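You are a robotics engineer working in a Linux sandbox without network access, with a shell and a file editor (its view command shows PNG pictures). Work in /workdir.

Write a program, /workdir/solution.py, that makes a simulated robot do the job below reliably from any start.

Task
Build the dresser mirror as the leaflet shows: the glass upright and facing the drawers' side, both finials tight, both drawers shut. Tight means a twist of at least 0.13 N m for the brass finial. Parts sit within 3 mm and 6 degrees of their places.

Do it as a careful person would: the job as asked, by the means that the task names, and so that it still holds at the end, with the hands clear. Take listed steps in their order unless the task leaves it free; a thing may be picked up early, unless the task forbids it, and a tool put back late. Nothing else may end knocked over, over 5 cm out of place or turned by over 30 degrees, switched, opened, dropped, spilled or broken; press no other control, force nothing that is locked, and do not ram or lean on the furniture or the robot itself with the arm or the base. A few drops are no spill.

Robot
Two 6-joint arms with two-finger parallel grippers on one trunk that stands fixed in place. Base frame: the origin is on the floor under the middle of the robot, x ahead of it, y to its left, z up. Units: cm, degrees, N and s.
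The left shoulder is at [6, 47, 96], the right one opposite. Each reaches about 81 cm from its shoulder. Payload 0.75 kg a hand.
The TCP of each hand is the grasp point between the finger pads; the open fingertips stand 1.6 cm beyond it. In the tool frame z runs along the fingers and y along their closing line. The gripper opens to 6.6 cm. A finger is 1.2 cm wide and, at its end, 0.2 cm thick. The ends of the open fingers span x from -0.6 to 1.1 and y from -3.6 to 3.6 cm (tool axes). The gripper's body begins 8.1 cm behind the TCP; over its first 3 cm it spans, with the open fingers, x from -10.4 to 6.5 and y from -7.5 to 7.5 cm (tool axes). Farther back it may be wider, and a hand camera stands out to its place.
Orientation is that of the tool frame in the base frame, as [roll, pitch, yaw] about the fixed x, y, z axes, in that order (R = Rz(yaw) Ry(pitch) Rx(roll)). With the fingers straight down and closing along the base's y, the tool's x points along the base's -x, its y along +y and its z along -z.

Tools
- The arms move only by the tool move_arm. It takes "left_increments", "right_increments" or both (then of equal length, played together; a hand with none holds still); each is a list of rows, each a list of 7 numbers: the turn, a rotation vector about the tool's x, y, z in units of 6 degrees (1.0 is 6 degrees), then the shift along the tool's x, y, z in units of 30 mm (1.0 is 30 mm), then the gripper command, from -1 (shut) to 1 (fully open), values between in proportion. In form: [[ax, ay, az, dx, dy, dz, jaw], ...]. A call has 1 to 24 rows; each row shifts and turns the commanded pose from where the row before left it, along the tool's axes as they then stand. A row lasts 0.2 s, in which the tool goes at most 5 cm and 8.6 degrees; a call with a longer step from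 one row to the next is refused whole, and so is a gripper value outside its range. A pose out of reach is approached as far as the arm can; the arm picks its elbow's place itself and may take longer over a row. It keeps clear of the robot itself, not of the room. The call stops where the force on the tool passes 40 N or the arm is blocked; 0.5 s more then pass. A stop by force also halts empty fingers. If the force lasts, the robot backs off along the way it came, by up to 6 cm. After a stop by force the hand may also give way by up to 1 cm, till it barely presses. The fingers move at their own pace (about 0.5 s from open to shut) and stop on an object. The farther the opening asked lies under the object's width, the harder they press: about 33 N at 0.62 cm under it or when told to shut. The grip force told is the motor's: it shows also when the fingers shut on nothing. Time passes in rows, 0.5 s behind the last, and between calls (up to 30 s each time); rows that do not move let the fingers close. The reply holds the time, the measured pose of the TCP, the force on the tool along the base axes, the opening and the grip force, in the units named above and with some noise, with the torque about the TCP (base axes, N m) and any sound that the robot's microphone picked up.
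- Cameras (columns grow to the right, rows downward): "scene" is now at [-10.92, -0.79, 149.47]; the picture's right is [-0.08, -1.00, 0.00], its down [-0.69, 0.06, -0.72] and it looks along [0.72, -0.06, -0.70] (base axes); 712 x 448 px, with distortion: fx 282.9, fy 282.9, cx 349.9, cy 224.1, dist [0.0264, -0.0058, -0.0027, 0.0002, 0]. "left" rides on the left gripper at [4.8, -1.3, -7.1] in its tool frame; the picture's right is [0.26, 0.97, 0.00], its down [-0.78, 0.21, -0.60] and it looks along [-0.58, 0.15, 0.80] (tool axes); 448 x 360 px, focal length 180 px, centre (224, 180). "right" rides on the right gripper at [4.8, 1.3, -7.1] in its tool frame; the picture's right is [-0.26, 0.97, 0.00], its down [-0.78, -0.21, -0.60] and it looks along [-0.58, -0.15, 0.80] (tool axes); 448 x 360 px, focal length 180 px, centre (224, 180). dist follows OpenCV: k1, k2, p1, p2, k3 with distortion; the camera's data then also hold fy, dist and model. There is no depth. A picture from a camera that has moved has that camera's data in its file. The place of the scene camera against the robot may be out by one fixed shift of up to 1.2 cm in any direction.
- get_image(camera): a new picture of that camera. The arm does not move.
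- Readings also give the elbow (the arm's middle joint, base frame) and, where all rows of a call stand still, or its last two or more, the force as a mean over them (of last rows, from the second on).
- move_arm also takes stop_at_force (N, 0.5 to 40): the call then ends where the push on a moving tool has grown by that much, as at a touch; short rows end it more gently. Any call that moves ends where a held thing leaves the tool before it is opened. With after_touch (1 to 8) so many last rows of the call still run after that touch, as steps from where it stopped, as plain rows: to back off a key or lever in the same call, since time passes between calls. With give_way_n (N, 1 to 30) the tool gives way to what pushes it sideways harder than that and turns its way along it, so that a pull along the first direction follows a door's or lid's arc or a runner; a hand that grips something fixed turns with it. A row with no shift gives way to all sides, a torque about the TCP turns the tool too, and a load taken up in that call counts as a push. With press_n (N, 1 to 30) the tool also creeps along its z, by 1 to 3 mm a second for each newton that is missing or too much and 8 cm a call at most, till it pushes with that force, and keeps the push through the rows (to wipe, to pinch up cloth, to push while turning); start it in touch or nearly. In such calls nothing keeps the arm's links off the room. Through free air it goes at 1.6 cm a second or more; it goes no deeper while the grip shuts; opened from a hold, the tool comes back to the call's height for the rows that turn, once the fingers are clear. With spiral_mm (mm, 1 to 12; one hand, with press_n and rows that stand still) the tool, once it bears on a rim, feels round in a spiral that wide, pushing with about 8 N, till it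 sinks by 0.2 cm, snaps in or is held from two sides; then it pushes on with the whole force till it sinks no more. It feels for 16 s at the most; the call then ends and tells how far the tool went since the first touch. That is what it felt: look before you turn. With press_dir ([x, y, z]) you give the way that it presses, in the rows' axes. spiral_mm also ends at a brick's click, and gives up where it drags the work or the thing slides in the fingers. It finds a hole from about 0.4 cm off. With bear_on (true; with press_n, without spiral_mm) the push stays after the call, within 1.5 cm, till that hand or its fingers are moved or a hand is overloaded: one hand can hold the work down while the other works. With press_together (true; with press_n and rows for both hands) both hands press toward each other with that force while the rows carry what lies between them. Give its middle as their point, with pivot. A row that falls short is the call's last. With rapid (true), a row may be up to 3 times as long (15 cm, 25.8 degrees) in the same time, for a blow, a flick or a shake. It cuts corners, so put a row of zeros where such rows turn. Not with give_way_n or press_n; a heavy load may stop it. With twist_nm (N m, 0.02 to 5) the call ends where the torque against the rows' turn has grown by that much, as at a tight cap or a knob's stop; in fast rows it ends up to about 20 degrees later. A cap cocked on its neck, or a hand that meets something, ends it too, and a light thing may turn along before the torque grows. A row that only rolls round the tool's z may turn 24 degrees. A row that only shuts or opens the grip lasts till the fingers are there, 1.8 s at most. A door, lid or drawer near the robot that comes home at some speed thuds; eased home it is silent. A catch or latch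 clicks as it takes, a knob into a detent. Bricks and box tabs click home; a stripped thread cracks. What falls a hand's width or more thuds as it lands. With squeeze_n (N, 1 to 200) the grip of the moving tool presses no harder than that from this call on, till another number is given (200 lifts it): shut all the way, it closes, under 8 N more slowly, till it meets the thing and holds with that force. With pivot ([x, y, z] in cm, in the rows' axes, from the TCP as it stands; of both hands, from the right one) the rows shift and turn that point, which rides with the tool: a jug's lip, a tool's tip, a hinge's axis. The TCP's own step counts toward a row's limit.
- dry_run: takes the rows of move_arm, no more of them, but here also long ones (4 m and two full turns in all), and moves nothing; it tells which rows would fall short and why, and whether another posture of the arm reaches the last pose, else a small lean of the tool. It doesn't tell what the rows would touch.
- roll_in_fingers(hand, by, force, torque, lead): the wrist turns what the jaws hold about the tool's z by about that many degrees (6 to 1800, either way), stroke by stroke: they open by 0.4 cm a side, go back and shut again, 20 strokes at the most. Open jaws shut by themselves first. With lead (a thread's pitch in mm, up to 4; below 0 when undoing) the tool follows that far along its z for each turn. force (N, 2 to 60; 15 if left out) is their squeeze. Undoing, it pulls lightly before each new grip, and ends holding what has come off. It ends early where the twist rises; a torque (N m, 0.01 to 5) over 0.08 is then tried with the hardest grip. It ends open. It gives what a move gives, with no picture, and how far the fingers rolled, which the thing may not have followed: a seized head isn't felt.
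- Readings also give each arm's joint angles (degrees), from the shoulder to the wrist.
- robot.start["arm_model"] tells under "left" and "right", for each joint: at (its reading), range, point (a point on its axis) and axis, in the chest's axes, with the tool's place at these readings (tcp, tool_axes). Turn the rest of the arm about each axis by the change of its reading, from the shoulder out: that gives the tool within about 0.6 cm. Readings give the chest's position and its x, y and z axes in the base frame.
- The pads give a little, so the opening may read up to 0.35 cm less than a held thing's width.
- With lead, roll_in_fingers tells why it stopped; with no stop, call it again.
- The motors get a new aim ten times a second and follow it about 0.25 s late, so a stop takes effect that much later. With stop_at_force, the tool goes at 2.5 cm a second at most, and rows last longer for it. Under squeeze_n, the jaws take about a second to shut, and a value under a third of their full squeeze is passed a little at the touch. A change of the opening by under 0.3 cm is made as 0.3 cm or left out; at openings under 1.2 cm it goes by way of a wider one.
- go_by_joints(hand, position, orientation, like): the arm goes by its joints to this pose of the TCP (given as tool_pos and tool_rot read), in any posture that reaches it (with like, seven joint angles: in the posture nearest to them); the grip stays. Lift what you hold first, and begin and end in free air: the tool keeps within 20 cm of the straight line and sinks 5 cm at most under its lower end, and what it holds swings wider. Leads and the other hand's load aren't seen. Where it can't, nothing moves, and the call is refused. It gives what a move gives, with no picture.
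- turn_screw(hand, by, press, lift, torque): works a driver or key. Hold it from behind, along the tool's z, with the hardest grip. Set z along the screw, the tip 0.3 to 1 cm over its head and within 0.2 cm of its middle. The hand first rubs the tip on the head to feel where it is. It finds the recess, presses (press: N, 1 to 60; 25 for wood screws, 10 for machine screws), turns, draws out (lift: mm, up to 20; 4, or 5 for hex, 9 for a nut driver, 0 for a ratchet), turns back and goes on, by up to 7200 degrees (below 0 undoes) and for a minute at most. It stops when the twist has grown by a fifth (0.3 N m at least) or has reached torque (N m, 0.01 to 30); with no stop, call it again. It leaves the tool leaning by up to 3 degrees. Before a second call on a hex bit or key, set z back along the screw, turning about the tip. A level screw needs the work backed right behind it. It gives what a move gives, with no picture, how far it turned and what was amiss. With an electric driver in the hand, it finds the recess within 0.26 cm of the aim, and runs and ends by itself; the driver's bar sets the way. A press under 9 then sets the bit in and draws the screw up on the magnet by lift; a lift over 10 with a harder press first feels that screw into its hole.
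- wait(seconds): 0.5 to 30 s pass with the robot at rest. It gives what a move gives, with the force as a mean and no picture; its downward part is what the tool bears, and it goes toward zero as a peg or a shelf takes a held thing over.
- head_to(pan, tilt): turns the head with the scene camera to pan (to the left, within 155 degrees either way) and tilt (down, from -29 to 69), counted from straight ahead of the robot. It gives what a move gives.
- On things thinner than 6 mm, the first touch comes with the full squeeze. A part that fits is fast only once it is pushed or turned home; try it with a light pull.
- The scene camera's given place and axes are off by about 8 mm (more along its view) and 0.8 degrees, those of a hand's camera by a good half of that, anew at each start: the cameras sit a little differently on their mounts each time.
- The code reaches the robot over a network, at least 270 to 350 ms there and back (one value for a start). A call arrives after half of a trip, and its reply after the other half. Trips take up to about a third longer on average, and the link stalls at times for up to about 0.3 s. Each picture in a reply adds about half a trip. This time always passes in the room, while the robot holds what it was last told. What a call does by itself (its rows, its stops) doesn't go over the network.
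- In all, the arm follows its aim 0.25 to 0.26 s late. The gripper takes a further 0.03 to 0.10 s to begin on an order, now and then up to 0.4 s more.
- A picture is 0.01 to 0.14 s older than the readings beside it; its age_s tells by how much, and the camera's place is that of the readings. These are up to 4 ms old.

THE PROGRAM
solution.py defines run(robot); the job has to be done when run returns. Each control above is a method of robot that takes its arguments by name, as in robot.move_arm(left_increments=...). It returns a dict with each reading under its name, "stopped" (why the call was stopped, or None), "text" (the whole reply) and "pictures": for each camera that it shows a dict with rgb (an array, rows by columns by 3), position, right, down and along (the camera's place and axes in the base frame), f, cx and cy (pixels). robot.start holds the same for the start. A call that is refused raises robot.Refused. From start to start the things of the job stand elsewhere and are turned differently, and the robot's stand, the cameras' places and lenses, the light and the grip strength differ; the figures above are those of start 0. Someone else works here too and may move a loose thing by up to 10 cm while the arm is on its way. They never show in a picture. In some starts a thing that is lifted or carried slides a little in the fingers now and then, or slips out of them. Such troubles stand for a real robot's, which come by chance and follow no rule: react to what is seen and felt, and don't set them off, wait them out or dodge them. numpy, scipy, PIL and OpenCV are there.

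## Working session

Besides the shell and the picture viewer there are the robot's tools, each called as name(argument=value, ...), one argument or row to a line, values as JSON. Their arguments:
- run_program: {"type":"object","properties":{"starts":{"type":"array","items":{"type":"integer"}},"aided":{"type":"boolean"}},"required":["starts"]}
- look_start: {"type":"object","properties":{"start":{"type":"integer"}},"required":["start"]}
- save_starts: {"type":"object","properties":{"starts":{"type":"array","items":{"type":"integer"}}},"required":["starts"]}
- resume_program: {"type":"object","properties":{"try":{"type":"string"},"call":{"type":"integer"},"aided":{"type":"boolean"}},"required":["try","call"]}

Start 0 reads:
clock: 0.0
left_tool_pos: [33.02, 12.79, 103.91]
left_tool_rot: [179.4, -0.4, 179.9]
left_contact_force: [-0.5, -0.8, 0.2]
left_moment: [0.02, 0.04, 0.0]
left_grip_width: 6.6
left_finger_force: 0.1
left_joint angles: [51.7, 15.7, 0.0, 73.2, 0.0, 91.9, 51.6]
left_elbow: [14.6, 36.09, 123.29]
right_tool_pos: [26.3, -12.19, 109.16]
right_tool_rot: [-179.3, -0.3, -179.9]
right_contact_force: [-0.2, -0.5, 0.4]
right_moment: [-0.06, -0.01, -0.03]
right_grip_width: 6.6
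right_finger_force: 0.1
right_joint angles: [59.8, 9.7, 0.0, 71.6, 0.0, 99.5, 59.6]
right_elbow: [11.52, -37.6, 124.62]
chest position: [0.0, -0.01, 96.01]
chest axes: [[1.0, 0.0, 0.0], [0.0, 1.0, 0.0], [0.0, 0.0, 1.0]]
head pan, tilt: [-4.6, 44.1]
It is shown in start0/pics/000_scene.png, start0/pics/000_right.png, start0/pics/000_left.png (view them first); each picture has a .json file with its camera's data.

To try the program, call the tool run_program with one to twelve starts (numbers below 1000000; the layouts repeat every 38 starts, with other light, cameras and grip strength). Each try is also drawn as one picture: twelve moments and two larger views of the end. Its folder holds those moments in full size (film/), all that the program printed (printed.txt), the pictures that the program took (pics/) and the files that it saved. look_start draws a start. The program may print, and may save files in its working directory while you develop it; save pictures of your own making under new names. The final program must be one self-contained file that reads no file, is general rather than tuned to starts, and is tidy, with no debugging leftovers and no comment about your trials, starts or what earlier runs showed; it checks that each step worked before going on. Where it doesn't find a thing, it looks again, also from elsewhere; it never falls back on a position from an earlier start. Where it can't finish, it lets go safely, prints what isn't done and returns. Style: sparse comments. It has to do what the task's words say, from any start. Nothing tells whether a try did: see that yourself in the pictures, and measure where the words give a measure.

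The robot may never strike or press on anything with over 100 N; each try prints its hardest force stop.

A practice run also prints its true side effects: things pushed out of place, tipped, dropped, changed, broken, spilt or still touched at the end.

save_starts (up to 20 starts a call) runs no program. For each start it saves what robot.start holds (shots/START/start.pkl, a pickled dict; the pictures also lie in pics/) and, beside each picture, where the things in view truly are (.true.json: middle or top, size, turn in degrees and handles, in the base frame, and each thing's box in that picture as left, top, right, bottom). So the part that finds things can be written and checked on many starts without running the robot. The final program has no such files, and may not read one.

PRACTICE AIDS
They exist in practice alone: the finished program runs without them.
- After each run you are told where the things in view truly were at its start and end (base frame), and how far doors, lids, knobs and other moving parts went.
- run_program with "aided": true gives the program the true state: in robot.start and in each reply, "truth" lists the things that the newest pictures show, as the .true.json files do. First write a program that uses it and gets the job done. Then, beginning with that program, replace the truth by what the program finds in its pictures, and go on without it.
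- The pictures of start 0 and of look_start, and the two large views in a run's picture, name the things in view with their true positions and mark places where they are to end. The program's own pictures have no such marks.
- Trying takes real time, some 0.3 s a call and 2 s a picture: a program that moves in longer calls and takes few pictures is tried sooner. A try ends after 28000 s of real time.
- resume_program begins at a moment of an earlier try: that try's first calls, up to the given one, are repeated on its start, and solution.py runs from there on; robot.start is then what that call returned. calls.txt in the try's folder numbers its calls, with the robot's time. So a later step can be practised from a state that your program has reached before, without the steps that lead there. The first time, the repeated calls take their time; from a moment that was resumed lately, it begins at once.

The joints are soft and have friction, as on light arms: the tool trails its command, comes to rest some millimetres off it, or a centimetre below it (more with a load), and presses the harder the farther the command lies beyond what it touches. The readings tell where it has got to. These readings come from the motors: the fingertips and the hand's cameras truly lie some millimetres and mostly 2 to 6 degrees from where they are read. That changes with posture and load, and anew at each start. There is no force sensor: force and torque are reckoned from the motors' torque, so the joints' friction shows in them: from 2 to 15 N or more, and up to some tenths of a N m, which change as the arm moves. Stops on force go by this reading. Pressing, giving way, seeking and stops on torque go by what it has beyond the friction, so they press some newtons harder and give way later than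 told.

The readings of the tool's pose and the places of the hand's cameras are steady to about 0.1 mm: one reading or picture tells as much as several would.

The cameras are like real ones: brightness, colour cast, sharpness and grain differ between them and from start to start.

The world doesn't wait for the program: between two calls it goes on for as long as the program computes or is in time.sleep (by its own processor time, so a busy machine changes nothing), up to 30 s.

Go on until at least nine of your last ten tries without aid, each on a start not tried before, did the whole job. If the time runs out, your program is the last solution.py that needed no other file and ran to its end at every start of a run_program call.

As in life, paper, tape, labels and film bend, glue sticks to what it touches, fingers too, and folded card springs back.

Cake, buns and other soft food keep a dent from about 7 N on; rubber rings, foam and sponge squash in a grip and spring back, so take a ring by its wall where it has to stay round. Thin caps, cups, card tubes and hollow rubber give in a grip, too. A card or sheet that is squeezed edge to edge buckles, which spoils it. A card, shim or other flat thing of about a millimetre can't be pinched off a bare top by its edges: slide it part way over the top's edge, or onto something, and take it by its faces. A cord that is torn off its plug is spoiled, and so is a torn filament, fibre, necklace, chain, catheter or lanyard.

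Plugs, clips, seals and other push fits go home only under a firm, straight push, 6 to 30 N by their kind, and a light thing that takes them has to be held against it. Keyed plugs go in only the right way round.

```bash
cd /workdir && ls -laR . | head -50 && cat start0/pics/*.json; nproc; free -g; python3 -c "import cv2, scipy, numpy; print(cv2.__version__, scipy.__version__, numpy.__version__)"; python3 --version
```

```text
.:
total 16
drwxr-xr-x  4 agent agent 4096 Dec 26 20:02 .
drwxr-xr-x 22 root  root  4096 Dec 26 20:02 ..
drwxr-xr-x  2 agent agent 4096 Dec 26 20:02 pics
drwxr-xr-x  3 agent agent 4096 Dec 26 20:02 start0

./pics:
total 8
drwxr-xr-x 2 agent agent 4096 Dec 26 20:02 .
drwxr-xr-x 4 agent agent 4096 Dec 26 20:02 ..

./start0:
total 12
drwxr-xr-x 3 agent agent 4096 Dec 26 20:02 .
drwxr-xr-x 4 agent agent 4096 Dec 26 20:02 ..
drwxr-xr-x 2 agent agent 4096 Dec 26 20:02 pics

./start0/pics:
total 836
drwxr-xr-x 2 agent agent   4096 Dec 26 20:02 .
drwxr-xr-x 3 agent agent   4096 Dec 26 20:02 ..
-rw-r--r-- 1 agent agent    194 Jan  1  1970 000_left.json
-rw-r--r-- 1 agent agent 209305 Jan  1  1970 000_left.png
-rw-r--r-- 1 agent agent    199 Jan  1  1970 000_right.json
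-rw-r--r-- 1 agent agent 215167 Jan  1  1970 000_right.png
-rw-r--r-- 1 agent agent    276 Jan  1  1970 000_scene.json
-rw-r--r-- 1 agent agent 402577 Jan  1  1970 000_scene.png
{"position": [28.29, 11.51, 111.07], "right": [-0.2538, 0.9672, 0.01], "down": [0.7805, 0.1986, 0.5928], "along": [0.5713, 0.1584, -0.8053], "f": 179.5, "cx": 224.0, "cy": 180.0, "age_s": 0.097}{"position": [21.47, -10.84, 116.31], "right": [0.2551, 0.9668, -0.0139], "down": [0.7794, -0.1971, 0.5947], "along": [0.5722, -0.1626, -0.8038], "f": 179.5, "cx": 224.0, "cy": 180.0, "age_s": 0.109}{"position": [-10.92, -0.79, 149.47], "right": [-0.0809, -0.9967, 0.0], "down": [-0.6939, 0.0563, -0.7178], "along": [0.7155, -0.058, -0.6962], "f": 282.9, "cx": 349.9, "cy": 224.1, "fy": 282.9, "dist": [0.0264, -0.0058, -0.0027, 0.0002, 0], "model": "radial", "age_s": 0.117}2
               total        used        free      shared  buff/cache   available
Mem:               3           0           3           0           0           3
Swap:              0           0           0
4.12.0 1.16.1 2.3.5
Python 3.13.15
```

View /workdir/start0/pics/000_scene.png

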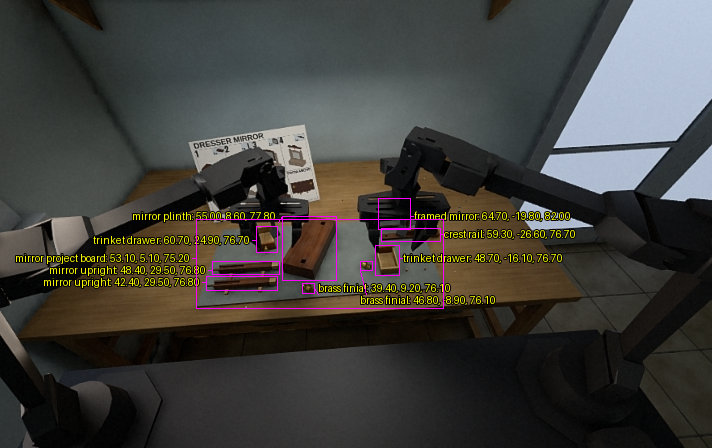

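View /workdir/start0/pics/000_right.png

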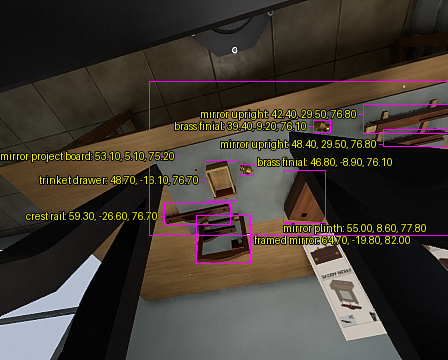

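View /workdir/start0/pics/000_left.png

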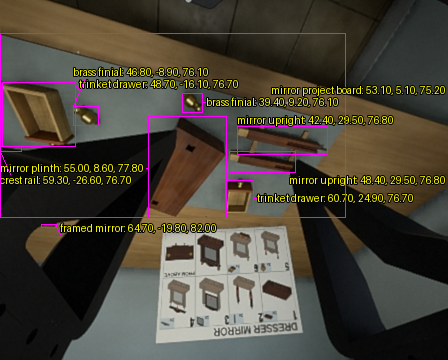

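save_starts(
  starts=[0,1,2,3,4,5,6,7,8,9,10,11,12,13,14,15,16,17,18,19],
)

```text
shots/0: start.pkl, pics/000_scene.true.json, pics/000_right.true.json, pics/000_left.true.json
shots/1: start.pkl, pics/000_scene.true.json, pics/000_right.true.json, pics/000_left.true.json
shots/2: start.pkl, pics/000_scene.true.json, pics/000_right.true.json, pics/000_left.true.json
shots/3: start.pkl, pics/000_scene.true.json, pics/000_right.true.json, pics/000_left.true.json
shots/4: start.pkl, pics/000_scene.true.json, pics/000_right.true.json, pics/000_left.true.json
shots/5: start.pkl, pics/000_scene.true.json, pics/000_right.true.json, pics/000_left.true.json
shots/6: start.pkl, pics/000_scene.true.json, pics/000_right.true.json, pics/000_left.true.json
shots/7: start.pkl, pics/000_scene.true.json, pics/000_right.true.json, pics/000_left.true.json
shots/8: start.pkl, pics/000_scene.true.json, pics/000_right.true.json, pics/000_left.true.json
shots/9: start.pkl, pics/000_scene.true.json, pics/000_right.true.json, pics/000_left.true.json
shots/10: start.pkl, pics/000_scene.true.json, pics/000_right.true.json, pics/000_left.true.json
shots/11: start.pkl, pics/000_scene.true.json, pics/000_right.true.json, pics/000_left.true.json
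shots/12: start.pkl, pics/000_scene.true.json, pics/000_right.true.json, pics/000_left.true.json
shots/13: start.pkl, pics/000_scene.true.json, pics/000_right.true.json, pics/000_left.true.json
shots/14: start.pkl, pics/000_scene.true.json, pics/000_right.true.json, pics/000_left.true.json
shots/15: start.pkl, pics/000_scene.true.json, pics/000_right.true.json, pics/000_left.true.json
shots/16: start.pkl, pics/000_scene.true.json, pics/000_right.true.json, pics/000_left.true.json
shots/17: start.pkl, pics/000_scene.true.json, pics/000_right.true.json, pics/000_left.true.json
shots/18: start.pkl, pics/000_scene.true.json, pics/000_right.true.json, pics/000_left.true.json
shots/19: start.pkl, pics/000_scene.true.json, pics/000_right.true.json, pics/000_left.true.json
```

look_start(
  start=1,
)

```text
clock: 0.0
left_tool_pos: [28.18, 6.88, 105.05]
left_tool_rot: [179.3, -0.5, -179.9]
left_contact_force: [0.2, 0.1, 0.3]
left_moment: [0.01, -0.01, -0.01]
left_grip_width: 6.59
left_finger_force: 0.1
left_joint angles: [61.0, 21.0, 0.0, 63.0, 0.1, 96.8, 61.0]
left_elbow: [13.91, 32.7, 121.89]
right_tool_pos: [35.05, -22.84, 103.78]
right_tool_rot: [-179.7, -0.4, -179.8]
right_contact_force: [-0.3, 0.0, 0.1]
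right_moment: [-0.01, -0.01, -0.02]
right_grip_width: 6.59
right_finger_force: 0.0
right_joint angles: [39.7, 3.9, 0.0, 89.5, 0.1, 87.2, 39.5]
right_elbow: [12.19, -41.92, 125.51]
chest position: [-0.0, -0.01, 96.0]
chest axes: [[1.0, 0.0004, 0.0], [-0.0004, 1.0, 0.0], [0.0, 0.0, 1.0]]
head pan, tilt: [-6.3, 51.3]
pictures: runs/002_start1/pics/000_scene.png, runs/002_start1/pics/000_right.png, runs/002_start1/pics/000_left.png
```

```bash
cd /workdir && cat shots/0/pics/000_scene.true.json; echo; python3 -c "
import pickle
d=pickle.load(open('shots/0/start.pkl','rb'))
for k,v in d.items():
    if k=='pictures':
        for c,p in v.items(): print(c,{a:(b if a!='rgb' else b.shape) for a,b in p.items()})
    else: print(k,':',v)
"
```

```text
{"time_s": 0.0, "things": [{"name": "mirror plinth", "centre": [55.0, 8.6, 77.8], "size": [22.4, 10.4, 5.8], "yaw": 160.0, "tilt": 0, "foot_top_z": [74.9, 80.7], "box": [282, 216, 336, 280]}, {"name": "mirror upright", "centre": [42.4, 29.5, 76.8], "size": [2.2, 2.0, 20.9], "yaw": -64.0, "tilt": 90, "foot_top_z": [75.7, 77.9], "box": [206, 276, 277, 290]}, {"name": "trinket drawer", "centre": [60.7, 24.9, 76.7], "size": [6.4, 10.7, 3.6], "yaw": -80.0, "tilt": 0, "foot_top_z": [74.9, 78.5], "box": [256, 226, 277, 252]}, {"name": "mirror upright", "centre": [48.4, 29.5, 76.8], "size": [2.2, 2.0, 20.9], "yaw": -64.0, "tilt": 90, "foot_top_z": [75.7, 77.9], "box": [212, 261, 279, 274]}, {"name": "trinket drawer", "centre": [48.7, -16.1, 76.7], "size": [6.4, 10.7, 3.6], "yaw": 92.0, "tilt": 0, "foot_top_z": [74.9, 78.5], "box": [375, 245, 399, 275]}, {"name": "framed mirror", "centre": [64.7, -19.8, 82.0], "size": [16.4, 1.4, 14.2], "yaw": -90.0, "tilt": 0, "foot_top_z": [74.9, 89.1], "box": [378, 198, 410, 229]}, {"name": "crest rail",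 "centre": [59.3, -26.6, 76.7], "size": [20.8, 2.4, 3.6], "yaw": 91.0, "tilt": 0, "foot_top_z": [74.9, 78.5], "box": [381, 228, 440, 241]}, {"name": "brass finial", "centre": [39.4, 9.2, 76.1], "size": [2.4, 2.4, 3.7], "yaw": 47.0, "tilt": 90, "foot_top_z": [74.9, 77.3], "box": [302, 283, 314, 293]}, {"name": "brass finial", "centre": [46.8, -8.9, 76.1], "size": [2.4, 2.4, 3.7], "yaw": -115.0, "tilt": 90, "foot_top_z": [74.9, 77.3], "box": [360, 261, 372, 270]}, {"name": "mirror project board", "centre": [53.1, 5.1, 75.2], "size": [74.0, 32.0, 2.5], "yaw": -90.0, "tilt": 0, "foot_top_z": [74.0, 76.5], "box": [196, 219, 443, 308]}]}
stopped : None
text : clock: 0.0
left_tool_pos: [33.02, 12.79, 103.91]
left_tool_rot: [179.4, -0.4, 179.9]
left_contact_force: [-0.5, -0.8, 0.2]
left_moment: [0.02, 0.04, 0.0]
left_grip_width: 6.6
left_finger_force: 0.1
left_joint angles: [51.7, 15.7, 0.0, 73.2, 0.0, 91.9, 51.6]
left_elbow: [14.6, 36.09, 123.29]
right_tool_pos: [26.3, -12.19, 109.16]
right_tool_rot: [-179.3, -0.3, -179.9]
right_contact_force: [-0.2, -0.5, 0.4]
right_moment: [-0.06, -0.01, -0.03]
right_grip_width: 6.6
right_finger_force: 0.1
right_joint angles: [59.8, 9.7, 0.0, 71.6, 0.0, 99.5, 59.6]
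right_elbow: [11.52, -37.6, 124.62]
chest position: [0.0, -0.01, 96.01]
chest axes: [[1.0, 0.0, 0.0], [0.0, 1.0, 0.0], [0.0, 0.0, 1.0]]
head pan, tilt: [-4.6, 44.1]
clock : 0.0
left_tool_pos : [33.02, 12.79, 103.91]
left_tool_rot : [179.4, -0.4, 179.9]
left_contact_force : [-0.5, -0.8, 0.2]
left_moment : [0.02, 0.04, 0.0]
left_grip_width : 6.6
left_finger_force : 0.1
left_joint angles : [51.7, 15.7, 0.0, 73.2, 0.0, 91.9, 51.6]
left_elbow : [14.6, 36.09, 123.29]
right_tool_pos : [26.3, -12.19, 109.16]
right_tool_rot : [-179.3, -0.3, -179.9]
right_contact_force : [-0.2, -0.5, 0.4]
right_moment : [-0.06, -0.01, -0.03]
right_grip_width : 6.6
right_finger_force : 0.1
right_joint angles : [59.8, 9.7, 0.0, 71.6, 0.0, 99.5, 59.6]
right_elbow : [11.52, -37.6, 124.62]
chest position : [0.0, -0.01, 96.01]
chest axes : [[1.0, 0.0, 0.0], [0.0, 1.0, 0.0], [0.0, 0.0, 1.0]]
head pan, tilt : [-4.6, 44.1]
scene {'position': array([-10.92,  -0.79, 149.47]), 'right': array([-0.0809, -0.9967,  0.    ]), 'down': array([-0.6939,  0.0563, -0.7178]), 'along': array([ 0.7155, -0.058 , -0.6962]), 'f': 282.9, 'cx': 349.9, 'cy': 224.1, 'fy': 282.9, 'dist': array([ 0.0264, -0.0058, -0.0027,  0.0002,  0.    ]), 'model': 'radial', 'age_s': 0.117, 'rgb': (448, 712, 3)}
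right {'position': array([ 21.47, -10.84, 116.31]), 'right': array([ 0.2551,  0.9668, -0.0139]), 'down': array([ 0.7794, -0.1971,  0.5947]), 'along': array([ 0.5722, -0.1626, -0.8038]), 'f': 179.5, 'cx': 224.0, 'cy': 180.0, 'age_s': 0.109, 'rgb': (360, 448, 3)}
left {'position': array([ 28.29,  11.51, 111.07]), 'right': array([-0.2538,  0.9672,  0.01  ]), 'down': array([0.7805, 0.1986, 0.5928]), 'along': array([ 0.5713,  0.1584, -0.8053]), 'f': 179.5, 'cx': 224.0, 'cy': 180.0, 'age_s': 0.097, 'rgb': (360, 448, 3)}
arm_model : {'left': {'at': [51.69, 15.69, 0.0, 73.15, 0.02, 91.88, 51.56], 'range': [[-175.0, 175.0], [-104.0, 70.0], [0.0, 0.0], [2.0, 178.0], [-175.0, 175.0], [-105.0, 126.0], [-175.0, 175.0]], 'point': [[6.0, 47.0, -4.8], [6.0, 47.0, 0.0], [6.0, 47.0, 0.0], [14.58, 36.13, 27.27], [26.98, 20.44, 27.67], [33.18, 12.6, 27.87], [33.09, 12.7, 17.4]], 'axis': [[0.0, 0.0, -1.0], [0.7847, 0.6199, 0.0], [0.0, 0.0, 0.0], [0.7847, 0.6199, 0.0], [-0.6198, 0.7845, -0.0201], [0.7847, 0.6199, -0.0003], [0.008, -0.0097, 0.9999]], 'slides': [False, False, False, False, False, False, False], 'tcp': [33.02, 12.79, 7.9], 'tool_axes': [[-1.0, 0.0015, 0.0073], [0.0016, 1.0, 0.0097], [-0.0072, 0.0097, -0.9999]]}, 'right': {'at': [59.75, 9.68, 0.0, 71.6, 0.01, 99.48, 59.63], 'range': [[-175.0, 175.0], [-104.0, 70.0], [0.0, 0.0], [2.0, 178.0], [-175.0, 175.0], [-105.0, 126.0], [-175.0, 175.0]], 'point': [[6.0, -47.0, -4.81], [6.0, -47.0, 0.0], [6.0, -47.0, 0.0], [11.5, -37.57, 28.57], [21.46, -20.5, 31.6], [26.44, -11.96, 33.12], [26.36, -12.08, 22.65]], 'axis': [[0.0, 0.0, 1.0], [-0.8638, 0.5038, 0.0], [0.0, 0.0, 0.0], [-0.8638, 0.5038, 0.0], [0.4979, 0.8539, 0.1516], [-0.8638, 0.5038, 0.0001], [-0.0068, -0.0114, -0.9999]], 'slides': [False, False, False, False, False, False, False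], 'tcp': [26.31, -12.19, 13.15], 'tool_axes': [[-1.0, -0.0013, 0.006], [-0.0013, 0.9999, -0.0114], [-0.006, -0.0114, -0.9999]]}}
```

View /workdir/runs/002_start1/pics/000_scene.png

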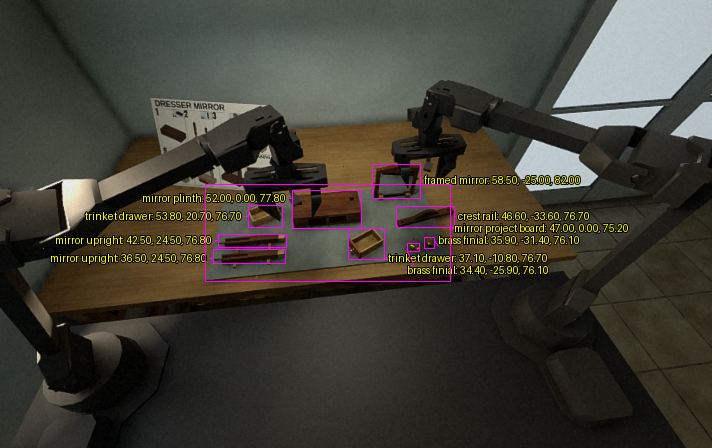

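save_starts(
  starts=[20,21,22,23,24,25,26,27,28,29,30,31,32,33,34,35,36,37],
)

```text
shots/20: start.pkl, pics/000_scene.true.json, pics/000_right.true.json, pics/000_left.true.json
shots/21: start.pkl, pics/000_scene.true.json, pics/000_right.true.json, pics/000_left.true.json
shots/22: start.pkl, pics/000_scene.true.json, pics/000_right.true.json, pics/000_left.true.json
shots/23: start.pkl, pics/000_scene.true.json, pics/000_right.true.json, pics/000_left.true.json
shots/24: start.pkl, pics/000_scene.true.json, pics/000_right.true.json, pics/000_left.true.json
shots/25: start.pkl, pics/000_scene.true.json, pics/000_right.true.json, pics/000_left.true.json
shots/26: start.pkl, pics/000_scene.true.json, pics/000_right.true.json, pics/000_left.true.json
shots/27: start.pkl, pics/000_scene.true.json, pics/000_right.true.json, pics/000_left.true.json
shots/28: start.pkl, pics/000_scene.true.json, pics/000_right.true.json, pics/000_left.true.json
shots/29: start.pkl, pics/000_scene.true.json, pics/000_right.true.json, pics/000_left.true.json
shots/30: start.pkl, pics/000_scene.true.json, pics/000_right.true.json, pics/000_left.true.json
shots/31: start.pkl, pics/000_scene.true.json, pics/000_right.true.json, pics/000_left.true.json
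shots/32: start.pkl, pics/000_scene.true.json, pics/000_right.true.json, pics/000_left.true.json
shots/33: start.pkl, pics/000_scene.true.json, pics/000_right.true.json, pics/000_left.true.json
shots/34: start.pkl, pics/000_scene.true.json, pics/000_right.true.json, pics/000_left.true.json
shots/35: start.pkl, pics/000_scene.true.json, pics/000_right.true.json, pics/000_left.true.json
shots/36: start.pkl, pics/000_scene.true.json, pics/000_right.true.json, pics/000_left.true.json
shots/37: start.pkl, pics/000_scene.true.json, pics/000_right.true.json, pics/000_left.true.json
```

```bash
cd /workdir && cat > /tmp/tab.py <<'E'
import json,glob
for s in range(38):
    T={}
    seen=set()
    out=[]
    for c in ['scene','left','right']:
        try: d=json.load(open(f'shots/{s}/pics/000_{c}.true.json'))
        except: continue
        for t in d['things']:
            k=(t['name'],tuple(t['centre']))
            if k in seen: continue
            seen.add(k); out.append(t)
    out.sort(key=lambda t:t['name'])
    print(s,' | '.join(f"{t['name'].split()[-1][:4]} {t['centre'][0]:.0f},{t['centre'][1]:.0f},{t['centre'][2]:.1f} y{t['yaw']:.0f} t{t['tilt']}" for t in out))
    print('     sizes', {t['name'].split()[-1]:t['size'] for t in out})
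E
python3 /tmp/tab.py
```

```text
0 fini 39,9,76.1 y47 t90 | fini 47,-9,76.1 y-115 t90 | rail 59,-27,76.7 y91 t0 | mirr 65,-20,82.0 y-90 t0 | plin 55,9,77.8 y160 t0 | boar 53,5,75.2 y-90 t0 | upri 42,30,76.8 y-64 t90 | upri 48,30,76.8 y-64 t90 | draw 61,25,76.7 y-80 t0 | draw 49,-16,76.7 y92 t0
     sizes {'finial': [2.4, 2.4, 3.7], 'rail': [20.8, 2.4, 3.6], 'mirror': [16.4, 1.4, 14.2], 'plinth': [22.4, 10.4, 5.8], 'board': [74.0, 32.0, 2.5], 'upright': [2.2, 2.0, 20.9], 'drawer': [6.4, 10.7, 3.6]}
1 fini 34,-26,76.1 y-110 t90 | fini 36,-31,76.1 y179 t90 | rail 47,-34,76.7 y-79 t0 | mirr 58,-25,82.0 y-90 t0 | plin 52,0,77.8 y-90 t0 | boar 47,0,75.2 y-90 t0 | upri 36,24,76.8 y-56 t90 | upri 42,24,76.8 y-56 t90 | draw 54,21,76.7 y23 t0 | draw 37,-11,76.7 y-154 t0
     sizes {'finial': [2.4, 2.4, 3.7], 'rail': [20.8, 2.4, 3.6], 'mirror': [16.4, 1.4, 14.2], 'plinth': [22.4, 10.4, 5.8], 'board': [74.0, 32.0, 2.5], 'upright': [2.2, 2.0, 20.9], 'drawer': [6.4, 10.7, 3.6]}
2 fini 32,-19,76.1 y33 t90 | fini 32,-13,76.1 y-37 t90 | rail 48,-19,76.7 y89 t0 | mirr 58,-20,82.0 y-90 t0 | plin 52,5,77.8 y-90 t0 | boar 47,5,75.2 y-90 t0 | upri 36,29,76.8 y-57 t90 | upri 42,29,76.8 y-57 t90 | draw 59,27,76.7 y-121 t0 | draw 34,-2,76.7 y60 t0
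     sizes {'finial': [2.4, 2.4, 3.7], 'rail': [20.8, 2.4, 3.6], 'mirror': [16.4, 1.4, 14.2], 'plinth': [22.4, 10.4, 5.8], 'board': [74.0, 32.0, 2.5], 'upright': [2.2, 2.0, 20.9], 'drawer': [6.4, 10.7, 3.6]}
3 fini 40,7,76.1 y105 t90 | fini 48,-22,76.1 y-29 t90 | rail 58,-10,76.7 y74 t0 | mirr 65,-19,82.0 y-88 t0 | plin 57,9,77.8 y-166 t0 | boar 53,5,75.2 y-88 t0 | upri 41,30,76.8 y-45 t90 | upri 47,30,76.8 y-45 t90 | draw 60,28,76.7 y58 t0 | draw 38,-24,76.7 y-4 t0
     sizes {'finial': [2.4, 2.4, 3.7], 'rail': [20.8, 2.4, 3.6], 'mirror': [16.4, 1.4, 14.2], 'plinth': [22.4, 10.4, 5.8], 'board': [74.0, 32.0, 2.5], 'upright': [2.2, 2.0, 20.9], 'drawer': [6.4, 10.7, 3.6]}
4 fini 31,-31,76.1 y-2 t90 | fini 43,-10,76.1 y88 t90 | rail 40,-23,76.7 y-172 t0 | mirr 58,-25,82.0 y-92 t0 | plin 52,-0,77.8 y-92 t0 | boar 47,-0,75.2 y-92 t0 | upri 37,25,76.8 y-54 t90 | upri 43,24,76.8 y-54 t90 | draw 58,25,76.7 y105 t0 | draw 35,2,76.7 y-90 t0
     sizes {'finial': [2.4, 2.4, 3.7], 'rail': [20.8, 2.4, 3.6], 'mirror': [16.4, 1.4, 14.2], 'plinth': [22.4, 10.4, 5.8], 'board': [74.0, 32.0, 2.5], 'upright': [2.2, 2.0, 20.9], 'drawer': [6.4, 10.7, 3.6]}
5 fini 37,12,76.1 y9 t90 | fini 37,-16,76.1 y-28 t90 | rail 57,-17,76.7 y106 t0 | mirr 64,-15,82.0 y-90 t0 | plin 57,10,77.8 y-90 t0 | boar 52,10,75.2 y-90 t0 | upri 42,34,76.8 y-54 t90 | upri 48,34,76.8 y-54 t90 | draw 62,32,76.7 y31 t0 | draw 40,-5,76.7 y74 t0
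     sizes {'finial': [2.4, 2.4, 3.7], 'rail': [20.8, 2.4, 3.6], 'mirror': [16.4, 1.4, 14.2], 'plinth': [22.4, 10.4, 5.8], 'board': [74.0, 32.0, 2.5], 'upright': [2.2, 2.0, 20.9], 'drawer': [6.4, 10.7, 3.6]}
6 fini 46,-6,76.1 y-17 t90 | fini 57,-28,76.1 y106 t90 | rail 52,-20,76.7 y-93 t0 | mirr 61,-20,82.0 y-93 t0 | plin 56,5,77.8 y-93 t0 | boar 51,5,75.2 y-93 t0 | upri 42,30,76.8 y-43 t90 | upri 48,30,76.8 y-43 t90 | draw 58,25,76.7 y-15 t0 | draw 41,-12,76.7 y-93 t0
     sizes {'finial': [2.4, 2.4, 3.7], 'rail': [20.8, 2.4, 3.6], 'mirror': [16.4, 1.4, 14.2], 'plinth': [22.4, 10.4, 5.8], 'board': [74.0, 32.0, 2.5], 'upright': [2.2, 2.0, 20.9], 'drawer': [6.4, 10.7, 3.6]}
7 fini 32,-10,76.1 y-53 t90 | fini 33,3,76.1 y62 t90 | rail 48,-19,76.7 y104 t0 | mirr 58,-10,82.0 y-90 t0 | plin 50,13,77.8 y-157 t0 | boar 47,15,75.2 y-90 t0 | upri 36,39,76.8 y-70 t90 | upri 42,39,76.8 y-70 t90 | draw 60,34,76.7 y152 t0 | draw 38,-4,76.7 y-90 t0
     sizes {'finial': [2.4, 2.4, 3.7], 'rail': [20.8, 2.4, 3.6], 'mirror': [16.4, 1.4, 14.2], 'plinth': [22.4, 10.4, 5.8], 'board': [74.0, 32.0, 2.5], 'upright': [2.2, 2.0, 20.9], 'drawer': [6.4, 10.7, 3.6]}
8 fini 52,-14,76.1 y-91 t90 | fini 38,-31,76.1 y-162 t90 | rail 55,-33,76.7 y-122 t0 | mirr 64,-24,82.0 y-89 t0 | plin 57,1,77.8 y-89 t0 | boar 52,1,75.2 y-89 t0 | upri 42,25,76.8 y-47 t90 | upri 48,25,76.8 y-47 t90 | draw 65,26,76.7 y19 t0 | draw 41,-11,76.7 y64 t0
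     sizes {'finial': [2.4, 2.4, 3.7], 'rail': [20.8, 2.4, 3.6], 'mirror': [16.4, 1.4, 14.2], 'plinth': [22.4, 10.4, 5.8], 'board': [74.0, 32.0, 2.5], 'upright': [2.2, 2.0, 20.9], 'drawer': [6.4, 10.7, 3.6]}
9 fini 48,-28,76.1 y36 t90 | fini 39,-26,76.1 y-15 t90 | rail 50,-18,76.7 y179 t0 | mirr 65,-20,82.0 y-88 t0 | plin 58,5,77.8 y-88 t0 | boar 53,5,75.2 y-88 t0 | upri 42,29,76.8 y-51 t90 | upri 48,29,76.8 y-51 t90 | draw 66,29,76.7 y-169 t0 | draw 41,-8,76.7 y-130 t0
     sizes {'finial': [2.4, 2.4, 3.7], 'rail': [20.8, 2.4, 3.6], 'mirror': [16.4, 1.4, 14.2], 'plinth': [22.4, 10.4, 5.8], 'board': [74.0, 32.0, 2.5], 'upright': [2.2, 2.0, 20.9], 'drawer': [6.4, 10.7, 3.6]}
10 fini 40,11,76.1 y-91 t90 | fini 49,-8,76.1 y70 t90 | rail 54,-15,76.7 y-91 t0 | mirr 63,-15,82.0 y-91 t0 | plin 55,9,77.8 y-6 t0 | boar 52,10,75.2 y-91 t0 | upri 42,35,76.8 y-58 t90 | upri 48,35,76.8 y-58 t90 | draw 61,25,76.7 y-174 t0 | draw 41,-8,76.7 y149 t0
     sizes {'finial': [2.4, 2.4, 3.7], 'rail': [20.8, 2.4, 3.6], 'mirror': [16.4, 1.4, 14.2], 'plinth': [22.4, 10.4, 5.8], 'board': [74.0, 32.0, 2.5], 'upright': [2.2, 2.0, 20.9], 'drawer': [6.4, 10.7, 3.6]}
11 fini 34,7,76.1 y-4 t90 | fini 42,-27,76.1 y-53 t90 | rail 48,-18,76.7 y-93 t0 | mirr 56,-19,82.0 y-93 t0 | plin 51,6,77.8 y-93 t0 | boar 46,7,75.2 y-93 t0 | upri 37,32,76.8 y-49 t90 | upri 43,31,76.8 y-49 t90 | draw 54,26,76.7 y-63 t0 | draw 39,-13,76.7 y-98 t0
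     sizes {'finial': [2.4, 2.4, 3.7], 'rail': [20.8, 2.4, 3.6], 'mirror': [16.4, 1.4, 14.2], 'plinth': [22.4, 10.4, 5.8], 'board': [74.0, 32.0, 2.5], 'upright': [2.2, 2.0, 20.9], 'drawer': [6.4, 10.7, 3.6]}
12 fini 31,-19,76.1 y-170 t90 | fini 32,-23,76.1 y-172 t90 | rail 48,-20,76.7 y-91 t0 | mirr 58,-20,82.0 y-91 t0 | plin 50,2,77.8 y-25 t0 | boar 46,5,75.2 y-91 t0 | upri 36,30,76.8 y-71 t90 | upri 42,30,76.8 y-71 t90 | draw 53,29,76.7 y16 t0 | draw 37,-13,76.7 y-91 t0
     sizes {'finial': [2.4, 2.4, 3.7], 'rail': [20.8, 2.4, 3.6], 'mirror': [16.4, 1.4, 14.2], 'plinth': [22.4, 10.4, 5.8], 'board': [74.0, 32.0, 2.5], 'upright': [2.2, 2.0, 20.9], 'drawer': [6.4, 10.7, 3.6]}
13 fini 40,-34,76.1 y-106 t90 | fini 37,-38,76.1 y-147 t90 | rail 54,-30,76.7 y-90 t0 | mirr 64,-30,82.0 y-90 t0 | plin 57,-5,77.8 y-90 t0 | boar 52,-5,75.2 y-90 t0 | upri 42,20,76.8 y-55 t90 | upri 48,20,76.8 y-55 t90 | draw 64,22,76.7 y117 t0 | draw 41,-21,76.7 y-108 t0
     sizes {'finial': [2.4, 2.4, 3.7], 'rail': [20.8, 2.4, 3.6], 'mirror': [16.4, 1.4, 14.2], 'plinth': [22.4, 10.4, 5.8], 'board': [74.0, 32.0, 2.5], 'upright': [2.2, 2.0, 20.9], 'drawer': [6.4, 10.7, 3.6]}
14 fini 36,6,76.1 y-22 t90 | fini 37,-31,76.1 y-108 t90 | rail 50,-24,76.7 y-90 t0 | mirr 59,-24,82.0 y-90 t0 | plin 52,1,77.8 y-90 t0 | boar 47,1,75.2 y-90 t0 | upri 36,25,76.8 y-50 t90 | upri 42,26,76.8 y-50 t90 | draw 58,23,76.7 y155 t0 | draw 34,-22,76.7 y14 t0
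     sizes {'finial': [2.4, 2.4, 3.7], 'rail': [20.8, 2.4, 3.6], 'mirror': [16.4, 1.4, 14.2], 'plinth': [22.4, 10.4, 5.8], 'board': [74.0, 32.0, 2.5], 'upright': [2.2, 2.0, 20.9], 'drawer': [6.4, 10.7, 3.6]}
15 fini 43,4,76.1 y166 t90 | fini 43,-33,76.1 y14 t90 | rail 56,-20,76.7 y123 t0 | mirr 69,-25,82.0 y-90 t0 | plin 60,3,77.8 y6 t0 | boar 57,0,75.2 y-90 t0 | upri 46,25,76.8 y-80 t90 | upri 52,25,76.8 y-80 t90 | draw 64,23,76.7 y-117 t0 | draw 42,-23,76.7 y-28 t0
     sizes {'finial': [2.4, 2.4, 3.7], 'rail': [20.8, 2.4, 3.6], 'mirror': [16.4, 1.4, 14.2], 'plinth': [22.4, 10.4, 5.8], 'board': [74.0, 32.0, 2.5], 'upright': [2.2, 2.0, 20.9], 'drawer': [6.4, 10.7, 3.6]}
16 fini 32,-21,76.1 y3 t90 | fini 51,-27,76.1 y52 t90 | rail 33,4,76.7 y111 t0 | mirr 59,-19,82.0 y-89 t0 | plin 52,6,77.8 y-89 t0 | boar 47,6,75.2 y-89 t0 | upri 36,30,76.8 y-53 t90 | upri 42,30,76.8 y-53 t90 | draw 54,28,76.7 y29 t0 | draw 34,-14,76.7 y-90 t0
     sizes {'finial': [2.4, 2.4, 3.7], 'rail': [20.8, 2.4, 3.6], 'mirror': [16.4, 1.4, 14.2], 'plinth': [22.4, 10.4, 5.8], 'board': [74.0, 32.0, 2.5], 'upright': [2.2, 2.0, 20.9], 'drawer': [6.4, 10.7, 3.6]}
17 fini 38,16,76.1 y-36 t90 | fini 40,-18,76.1 y-175 t90 | rail 58,-16,76.7 y82 t0 | mirr 64,-10,82.0 y-90 t0 | plin 57,15,77.8 y-90 t0 | boar 52,15,75.2 y-90 t0 | upri 42,39,76.8 y-51 t90 | upri 48,39,76.8 y-51 t90 | draw 59,41,76.7 y9 t0 | draw 45,-8,76.7 y-119 t0
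     sizes {'finial': [2.4, 2.4, 3.7], 'rail': [20.8, 2.4, 3.6], 'mirror': [16.4, 1.4, 14.2], 'plinth': [22.4, 10.4, 5.8], 'board': [74.0, 32.0, 2.5], 'upright': [2.2, 2.0, 20.9], 'drawer': [6.4, 10.7, 3.6]}
18 fini 38,-19,76.1 y64 t90 | fini 42,-5,76.1 y-132 t90 | rail 55,-19,76.7 y-90 t0 | mirr 64,-19,82.0 y-90 t0 | plin 57,6,77.8 y-90 t0 | boar 52,6,75.2 y-90 t0 | upri 42,30,76.8 y-51 t90 | upri 48,30,76.8 y-51 t90 | draw 65,26,76.7 y18 t0 | draw 43,-13,76.7 y-90 t0
     sizes {'finial': [2.4, 2.4, 3.7], 'rail': [20.8, 2.4, 3.6], 'mirror': [16.4, 1.4, 14.2], 'plinth': [22.4, 10.4, 5.8], 'board': [74.0, 32.0, 2.5], 'upright': [2.2, 2.0, 20.9], 'drawer': [6.4, 10.7, 3.6]}
19 fini 29,-5,76.1 y-13 t90 | fini 28,-23,76.1 y123 t90 | rail 46,-20,76.7 y-73 t0 | mirr 54,-22,82.0 y-91 t0 | plin 47,4,77.8 y-170 t0 | boar 43,3,75.2 y-91 t0 | upri 32,28,76.8 y-62 t90 | upri 38,28,76.8 y-62 t90 | draw 50,21,76.7 y47 t0 | draw 33,-16,76.7 y-79 t0
     sizes {'finial': [2.4, 2.4, 3.7], 'rail': [20.8, 2.4, 3.6], 'mirror': [16.4, 1.4, 14.2], 'plinth': [22.4, 10.4, 5.8], 'board': [74.0, 32.0, 2.5], 'upright': [2.2, 2.0, 20.9], 'drawer': [6.4, 10.7, 3.6]}
20 fini 41,-17,76.1 y-56 t90 | fini 38,-10,76.1 y-175 t90 | rail 55,-9,76.7 y-88 t0 | mirr 64,-8,82.0 y-88 t0 | plin 56,16,77.8 y-88 t0 | boar 52,16,75.2 y-88 t0 | upri 40,40,76.8 y-52 t90 | upri 46,41,76.8 y-52 t90 | draw 64,38,76.7 y161 t0 | draw 38,15,76.7 y168 t0
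     sizes {'finial': [2.4, 2.4, 3.7], 'rail': [20.8, 2.4, 3.6], 'mirror': [16.4, 1.4, 14.2], 'plinth': [22.4, 10.4, 5.8], 'board': [74.0, 32.0, 2.5], 'upright': [2.2, 2.0, 20.9], 'drawer': [6.4, 10.7, 3.6]}
21 fini 34,-32,76.1 y123 t90 | fini 32,-17,76.1 y84 t90 | rail 49,-28,76.7 y-54 t0 | mirr 58,-30,82.0 y-90 t0 | plin 52,-5,77.8 y-90 t0 | boar 47,-5,75.2 y-90 t0 | upri 36,19,76.8 y-57 t90 | upri 42,19,76.8 y-57 t90 | draw 53,20,76.7 y94 t0 | draw 32,-2,76.7 y85 t0
     sizes {'finial': [2.4, 2.4, 3.7], 'rail': [20.8, 2.4, 3.6], 'mirror': [16.4, 1.4, 14.2], 'plinth': [22.4, 10.4, 5.8], 'board': [74.0, 32.0, 2.5], 'upright': [2.2, 2.0, 20.9], 'drawer': [6.4, 10.7, 3.6]}
22 fini 28,-4,76.1 y118 t90 | fini 42,-16,76.1 y-46 t90 | rail 45,-34,76.7 y123 t0 | mirr 54,-25,82.0 y-90 t0 | plin 45,3,77.8 y-179 t0 | boar 42,0,75.2 y-90 t0 | upri 32,24,76.8 y-54 t90 | upri 38,24,76.8 y-54 t90 | draw 54,25,76.7 y-92 t0 | draw 32,-13,76.7 y61 t0
     sizes {'finial': [2.4, 2.4, 3.7], 'rail': [20.8, 2.4, 3.6], 'mirror': [16.4, 1.4, 14.2], 'plinth': [22.4, 10.4, 5.8], 'board': [74.0, 32.0, 2.5], 'upright': [2.2, 2.0, 20.9], 'drawer': [6.4, 10.7, 3.6]}
23 fini 27,-6,76.1 y57 t90 | fini 36,-20,76.1 y162 t90 | rail 44,-20,76.7 y-90 t0 | mirr 54,-20,82.0 y-90 t0 | plin 47,5,77.8 y-90 t0 | boar 42,5,75.2 y-90 t0 | upri 32,29,76.8 y-49 t90 | upri 38,29,76.8 y-49 t90 | draw 53,31,76.7 y53 t0 | draw 33,-14,76.7 y-90 t0
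     sizes {'finial': [2.4, 2.4, 3.7], 'rail': [20.8, 2.4, 3.6], 'mirror': [16.4, 1.4, 14.2], 'plinth': [22.4, 10.4, 5.8], 'board': [74.0, 32.0, 2.5], 'upright': [2.2, 2.0, 20.9], 'drawer': [6.4, 10.7, 3.6]}
24 fini 32,-8,76.1 y-102 t90 | fini 41,-24,76.1 y34 t90 | rail 47,-24,76.7 y-90 t0 | mirr 56,-25,82.0 y-90 t0 | plin 50,0,77.8 y-90 t0 | boar 44,0,75.2 y-90 t0 | upri 34,25,76.8 y-45 t90 | upri 40,25,76.8 y-45 t90 | draw 56,26,76.7 y-116 t0 | draw 39,-11,76.7 y178 t0
     sizes {'finial': [2.4, 2.4, 3.7], 'rail': [20.8, 2.4, 3.6], 'mirror': [16.4, 1.4, 14.2], 'plinth': [22.4, 10.4, 5.8], 'board': [74.0, 32.0, 2.5], 'upright': [2.2, 2.0, 20.9], 'drawer': [6.4, 10.7, 3.6]}
25 fini 34,-15,76.1 y76 t90 | rail 34,14,76.7 y99 t0 | mirr 60,-10,82.0 y-89 t0 | plin 51,7,77.8 y7 t0 | boar 48,15,75.2 y-89 t0 | upri 37,39,76.8 y-75 t90 | upri 43,39,76.8 y-75 t90 | draw 55,41,76.7 y-92 t0 | draw 40,-5,76.7 y83 t0
     sizes {'finial': [2.4, 2.4, 3.7], 'rail': [20.8, 2.4, 3.6], 'mirror': [16.4, 1.4, 14.2], 'plinth': [22.4, 10.4, 5.8], 'board': [74.0, 32.0, 2.5], 'upright': [2.2, 2.0, 20.9], 'drawer': [6.4, 10.7, 3.6]}
26 fini 43,-5,76.1 y-128 t90 | fini 37,-2,76.1 y-59 t90 | rail 55,-18,76.7 y-90 t0 | mirr 64,-18,82.0 y-90 t0 | plin 56,15,77.8 y88 t0 | boar 52,7,75.2 y-90 t0 | upri 42,32,76.8 y-53 t90 | upri 48,31,76.8 y-53 t90 | draw 64,31,76.7 y-90 t0 | draw 40,-14,76.7 y87 t0
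     sizes {'finial': [2.4, 2.4, 3.7], 'rail': [20.8, 2.4, 3.6], 'mirror': [16.4, 1.4, 14.2], 'plinth': [22.4, 10.4, 5.8], 'board': [74.0, 32.0, 2.5], 'upright': [2.2, 2.0, 20.9], 'drawer': [6.4, 10.7, 3.6]}
27 fini 32,-15,76.1 y-41 t90 | fini 33,-27,76.1 y-13 t90 | rail 47,-27,76.7 y-29 t0 | mirr 59,-28,82.0 y-90 t0 | plin 53,-3,77.8 y-90 t0 | boar 48,-3,75.2 y-90 t0 | upri 37,21,76.8 y-58 t90 | upri 43,21,76.8 y-58 t90 | draw 56,20,76.7 y75 t0 | draw 36,-4,76.7 y155 t0
     sizes {'finial': [2.4, 2.4, 3.7], 'rail': [20.8, 2.4, 3.6], 'mirror': [16.4, 1.4, 14.2], 'plinth': [22.4, 10.4, 5.8], 'board': [74.0, 32.0, 2.5], 'upright': [2.2, 2.0, 20.9], 'drawer': [6.4, 10.7, 3.6]}
28 fini 38,-4,76.1 y57 t90 | fini 44,-5,76.1 y127 t90 | rail 50,-15,76.7 y-90 t0 | mirr 58,-15,82.0 y-90 t0 | plin 52,10,77.8 y-90 t0 | boar 47,10,75.2 y-90 t0 | upri 36,34,76.8 y-45 t90 | upri 42,34,76.8 y-45 t90 | draw 59,28,76.7 y-3 t0 | draw 31,-10,76.7 y177 t0
     sizes {'finial': [2.4, 2.4, 3.7], 'rail': [20.8, 2.4, 3.6], 'mirror': [16.4, 1.4, 14.2], 'plinth': [22.4, 10.4, 5.8], 'board': [74.0, 32.0, 2.5], 'upright': [2.2, 2.0, 20.9], 'drawer': [6.4, 10.7, 3.6]}
29 fini 34,2,76.1 y27 t90 | fini 38,-6,76.1 y86 t90 | rail 50,-29,76.7 y86 t0 | mirr 58,-20,82.0 y-90 t0 | plin 53,9,77.8 y-169 t0 | boar 47,5,75.2 y-90 t0 | upri 36,30,76.8 y-46 t90 | upri 42,30,76.8 y-46 t90 | draw 53,31,76.7 y-150 t0 | draw 31,-18,76.7 y15 t0
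     sizes {'finial': [2.4, 2.4, 3.7], 'rail': [20.8, 2.4, 3.6], 'mirror': [16.4, 1.4, 14.2], 'plinth': [22.4, 10.4, 5.8], 'board': [74.0, 32.0, 2.5], 'upright': [2.2, 2.0, 20.9], 'drawer': [6.4, 10.7, 3.6]}
30 fini 30,-18,76.1 y-79 t90 | fini 41,-8,76.1 y173 t90 | rail 48,-23,76.7 y-89 t0 | mirr 54,-14,82.0 y-91 t0 | plin 45,14,77.8 y-177 t0 | boar 43,11,75.2 y-91 t0 | upri 32,35,76.8 y-65 t90 | upri 38,35,76.8 y-65 t90 | draw 50,32,76.7 y-130 t0 | draw 33,0,76.7 y-80 t0
     sizes {'finial': [2.4, 2.4, 3.7], 'rail': [20.8, 2.4, 3.6], 'mirror': [16.4, 1.4, 14.2], 'plinth': [22.4, 10.4, 5.8], 'board': [74.0, 32.0, 2.5], 'upright': [2.2, 2.0, 20.9], 'drawer': [6.4, 10.7, 3.6]}
31 fini 34,-17,76.1 y113 t90 | fini 51,1,76.1 y3 t90 | rail 40,-5,76.7 y8 t0 | mirr 56,-10,82.0 y-92 t0 | plin 50,22,77.8 y-92 t0 | boar 46,16,75.2 y-92 t0 | upri 36,40,76.8 y-46 t90 | upri 42,40,76.8 y-46 t90 | draw 66,16,76.3 y129 t5 | draw 36,4,76.7 y90 t0
     sizes {'finial': [2.4, 2.4, 3.7], 'rail': [20.8, 2.4, 3.6], 'mirror': [16.4, 1.4, 14.2], 'plinth': [22.4, 10.4, 5.8], 'board': [74.0, 32.0, 2.5], 'upright': [2.2, 2.0, 20.9], 'drawer': [6.4, 10.7, 3.6]}
32 fini 40,-22,76.1 y-15 t90 | fini 46,-22,76.1 y166 t90 | rail 43,-13,76.7 y30 t0 | mirr 64,-19,82.0 y-89 t0 | plin 57,6,77.8 y-89 t0 | boar 52,6,75.2 y-89 t0 | upri 41,30,76.8 y-54 t90 | upri 47,30,76.8 y-54 t90 | draw 63,28,76.7 y-150 t0 | draw 38,8,76.7 y8 t0
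     sizes {'finial': [2.4, 2.4, 3.7], 'rail': [20.8, 2.4, 3.6], 'mirror': [16.4, 1.4, 14.2], 'plinth': [22.4, 10.4, 5.8], 'board': [74.0, 32.0, 2.5], 'upright': [2.2, 2.0, 20.9], 'drawer': [6.4, 10.7, 3.6]}
33 fini 41,-18,76.1 y124 t90 | fini 42,2,76.1 y-30 t90 | rail 49,-14,76.7 y-89 t0 | mirr 58,-14,82.0 y-89 t0 | leaf 79,37,87.3 y-99 t0 | plin 51,11,77.8 y-89 t0 | boar 46,11,75.2 y-89 t0 | upri 35,36,76.8 y-43 t90 | upri 41,36,76.8 y-43 t90 | draw 58,30,76.7 y-133 t0 | draw 34,7,76.7 y-8 t0
     sizes {'finial': [2.4, 2.4, 3.7], 'rail': [20.8, 2.4, 3.6], 'mirror': [16.4, 1.4, 14.2], 'leaflet': [42.0, 19.3, 26.5], 'plinth': [22.4, 10.4, 5.8], 'board': [74.0, 32.0, 2.5], 'upright': [2.2, 2.0, 20.9], 'drawer': [6.4, 10.7, 3.6]}
34 fini 34,6,76.1 y-8 t90 | fini 31,-15,76.1 y42 t90 | rail 50,-10,76.7 y-90 t0 | mirr 58,-10,82.0 y-90 t0 | plin 52,15,77.8 y-90 t0 | boar 47,15,75.2 y-90 t0 | upri 36,39,76.8 y-57 t90 | upri 42,39,76.8 y-57 t90 | draw 66,20,76.3 y119 t6 | draw 31,15,76.7 y166 t0
     sizes {'finial': [2.4, 2.4, 3.7], 'rail': [20.8, 2.4, 3.6], 'mirror': [16.4, 1.4, 14.2], 'plinth': [22.4, 10.4, 5.8], 'board': [74.0, 32.0, 2.5], 'upright': [2.2, 2.0, 20.9], 'drawer': [6.4, 10.7, 3.6]}
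35 fini 39,-21,76.1 y-138 t90 | fini 27,-13,76.1 y-52 t90 | rail 50,-38,76.7 y-93 t0 | mirr 54,-30,82.0 y-90 t0 | plin 47,-5,77.8 y-90 t0 | boar 42,-5,75.2 y-90 t0 | upri 32,20,76.8 y-46 t90 | upri 38,20,76.8 y-46 t90 | draw 49,14,76.7 y-94 t0 | draw 30,-2,76.7 y-16 t0
     sizes {'finial': [2.4, 2.4, 3.7], 'rail': [20.8, 2.4, 3.6], 'mirror': [16.4, 1.4, 14.2], 'plinth': [22.4, 10.4, 5.8], 'board': [74.0, 32.0, 2.5], 'upright': [2.2, 2.0, 20.9], 'drawer': [6.4, 10.7, 3.6]}
36 fini 40,-6,76.1 y1 t90 | fini 35,-27,76.1 y62 t90 | rail 51,-20,76.7 y-88 t0 | mirr 60,-20,82.0 y-88 t0 | plin 52,9,77.8 y92 t0 | boar 48,5,75.2 y-88 t0 | upri 36,29,76.8 y-47 t90 | upri 42,29,76.8 y-47 t90 | draw 59,32,76.7 y169 t0 | draw 33,5,76.7 y-152 t0
     sizes {'finial': [2.4, 2.4, 3.7], 'rail': [20.8, 2.4, 3.6], 'mirror': [16.4, 1.4, 14.2], 'plinth': [22.4, 10.4, 5.8], 'board': [74.0, 32.0, 2.5], 'upright': [2.2, 2.0, 20.9], 'drawer': [6.4, 10.7, 3.6]}
37 fini 42,-17,76.1 y90 t90 | fini 38,-30,76.1 y27 t90 | rail 54,-24,76.7 y-89 t0 | mirr 63,-24,82.0 y-89 t0 | plin 56,-6,77.8 y4 t0 | boar 51,1,75.2 y-89 t0 | upri 40,25,76.8 y-60 t90 | upri 46,25,76.8 y-60 t90 | draw 59,24,76.7 y-3 t0 | draw 37,-6,76.7 y-28 t0
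     sizes {'finial': [2.4, 2.4, 3.7], 'rail': [20.8, 2.4, 3.6], 'mirror': [16.4, 1.4, 14.2], 'plinth': [22.4, 10.4, 5.8], 'board': [74.0, 32.0, 2.5], 'upright': [2.2, 2.0, 20.9], 'drawer': [6.4, 10.7, 3.6]}
```

```bash
cd /workdir && cat > /tmp/m.py <<'E'
import pickle,cv2,numpy as np
ims=[]
for s in [0,2,3,5,7,10]:
    d=pickle.load(open(f'shots/{s}/start.pkl','rb'))
    im=d['pictures']['scene']['rgb'][80:330,160:500]
    ims.append(cv2.resize(im,None,fx=2,fy=2,interpolation=cv2.INTER_CUBIC))
m=np.vstack([np.hstack(ims[0:2]),np.hstack(ims[2:4]),np.hstack(ims[4:6])])
cv2.imwrite('/tmp/m.png',m[...,::-1])
ims=[]
for s in [0,2,3,5,7,10]:
    d=pickle.load(open(f'shots/{s}/start.pkl','rb'))
    ims.append(np.hstack([d['pictures']['left']['rgb'],d['pictures']['right']['rgb']]))
m=np.vstack([np.hstack(ims[0:2]),np.hstack(ims[2:4]),np.hstack(ims[4:6])])
cv2.imwrite('/tmp/m2.png',m[...,::-1])
E
python3 /tmp/m.py; cat shots/33/pics/*.true.json | tr '{' '\n' | grep leaf; ls runs; ls -R runs | head -30
```

```text
"name": "mirror leaflet", "centre": [79.3, 37.1, 87.3], "size": [42.0, 19.3, 26.5], "yaw": -99.0, "tilt": 0, "foot_top_z": [74.0, 100.5], "box": [80, 178, 301, 355]}]}
"name": "mirror leaflet", "centre": [79.3, 37.1, 87.3], "size": [42.0, 19.3, 26.5], "yaw": -99.0, "tilt": 0, "foot_top_z": [74.0, 100.5], "box": [335, 223, 448, 360]}]}
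"name": "mirror leaflet", "centre": [79.3, 37.1, 87.3], "size": [42.0, 19.3, 26.5], "yaw": -99.0, "tilt": 0, "foot_top_z": [74.0, 100.5], "box": [253, 97, 378, 207]}]}
002_start1
runs:
002_start1

runs/002_start1:
pics

runs/002_start1/pics:
000_left.json
000_left.png
000_right.json
000_right.png
000_scene.json
000_scene.png
```

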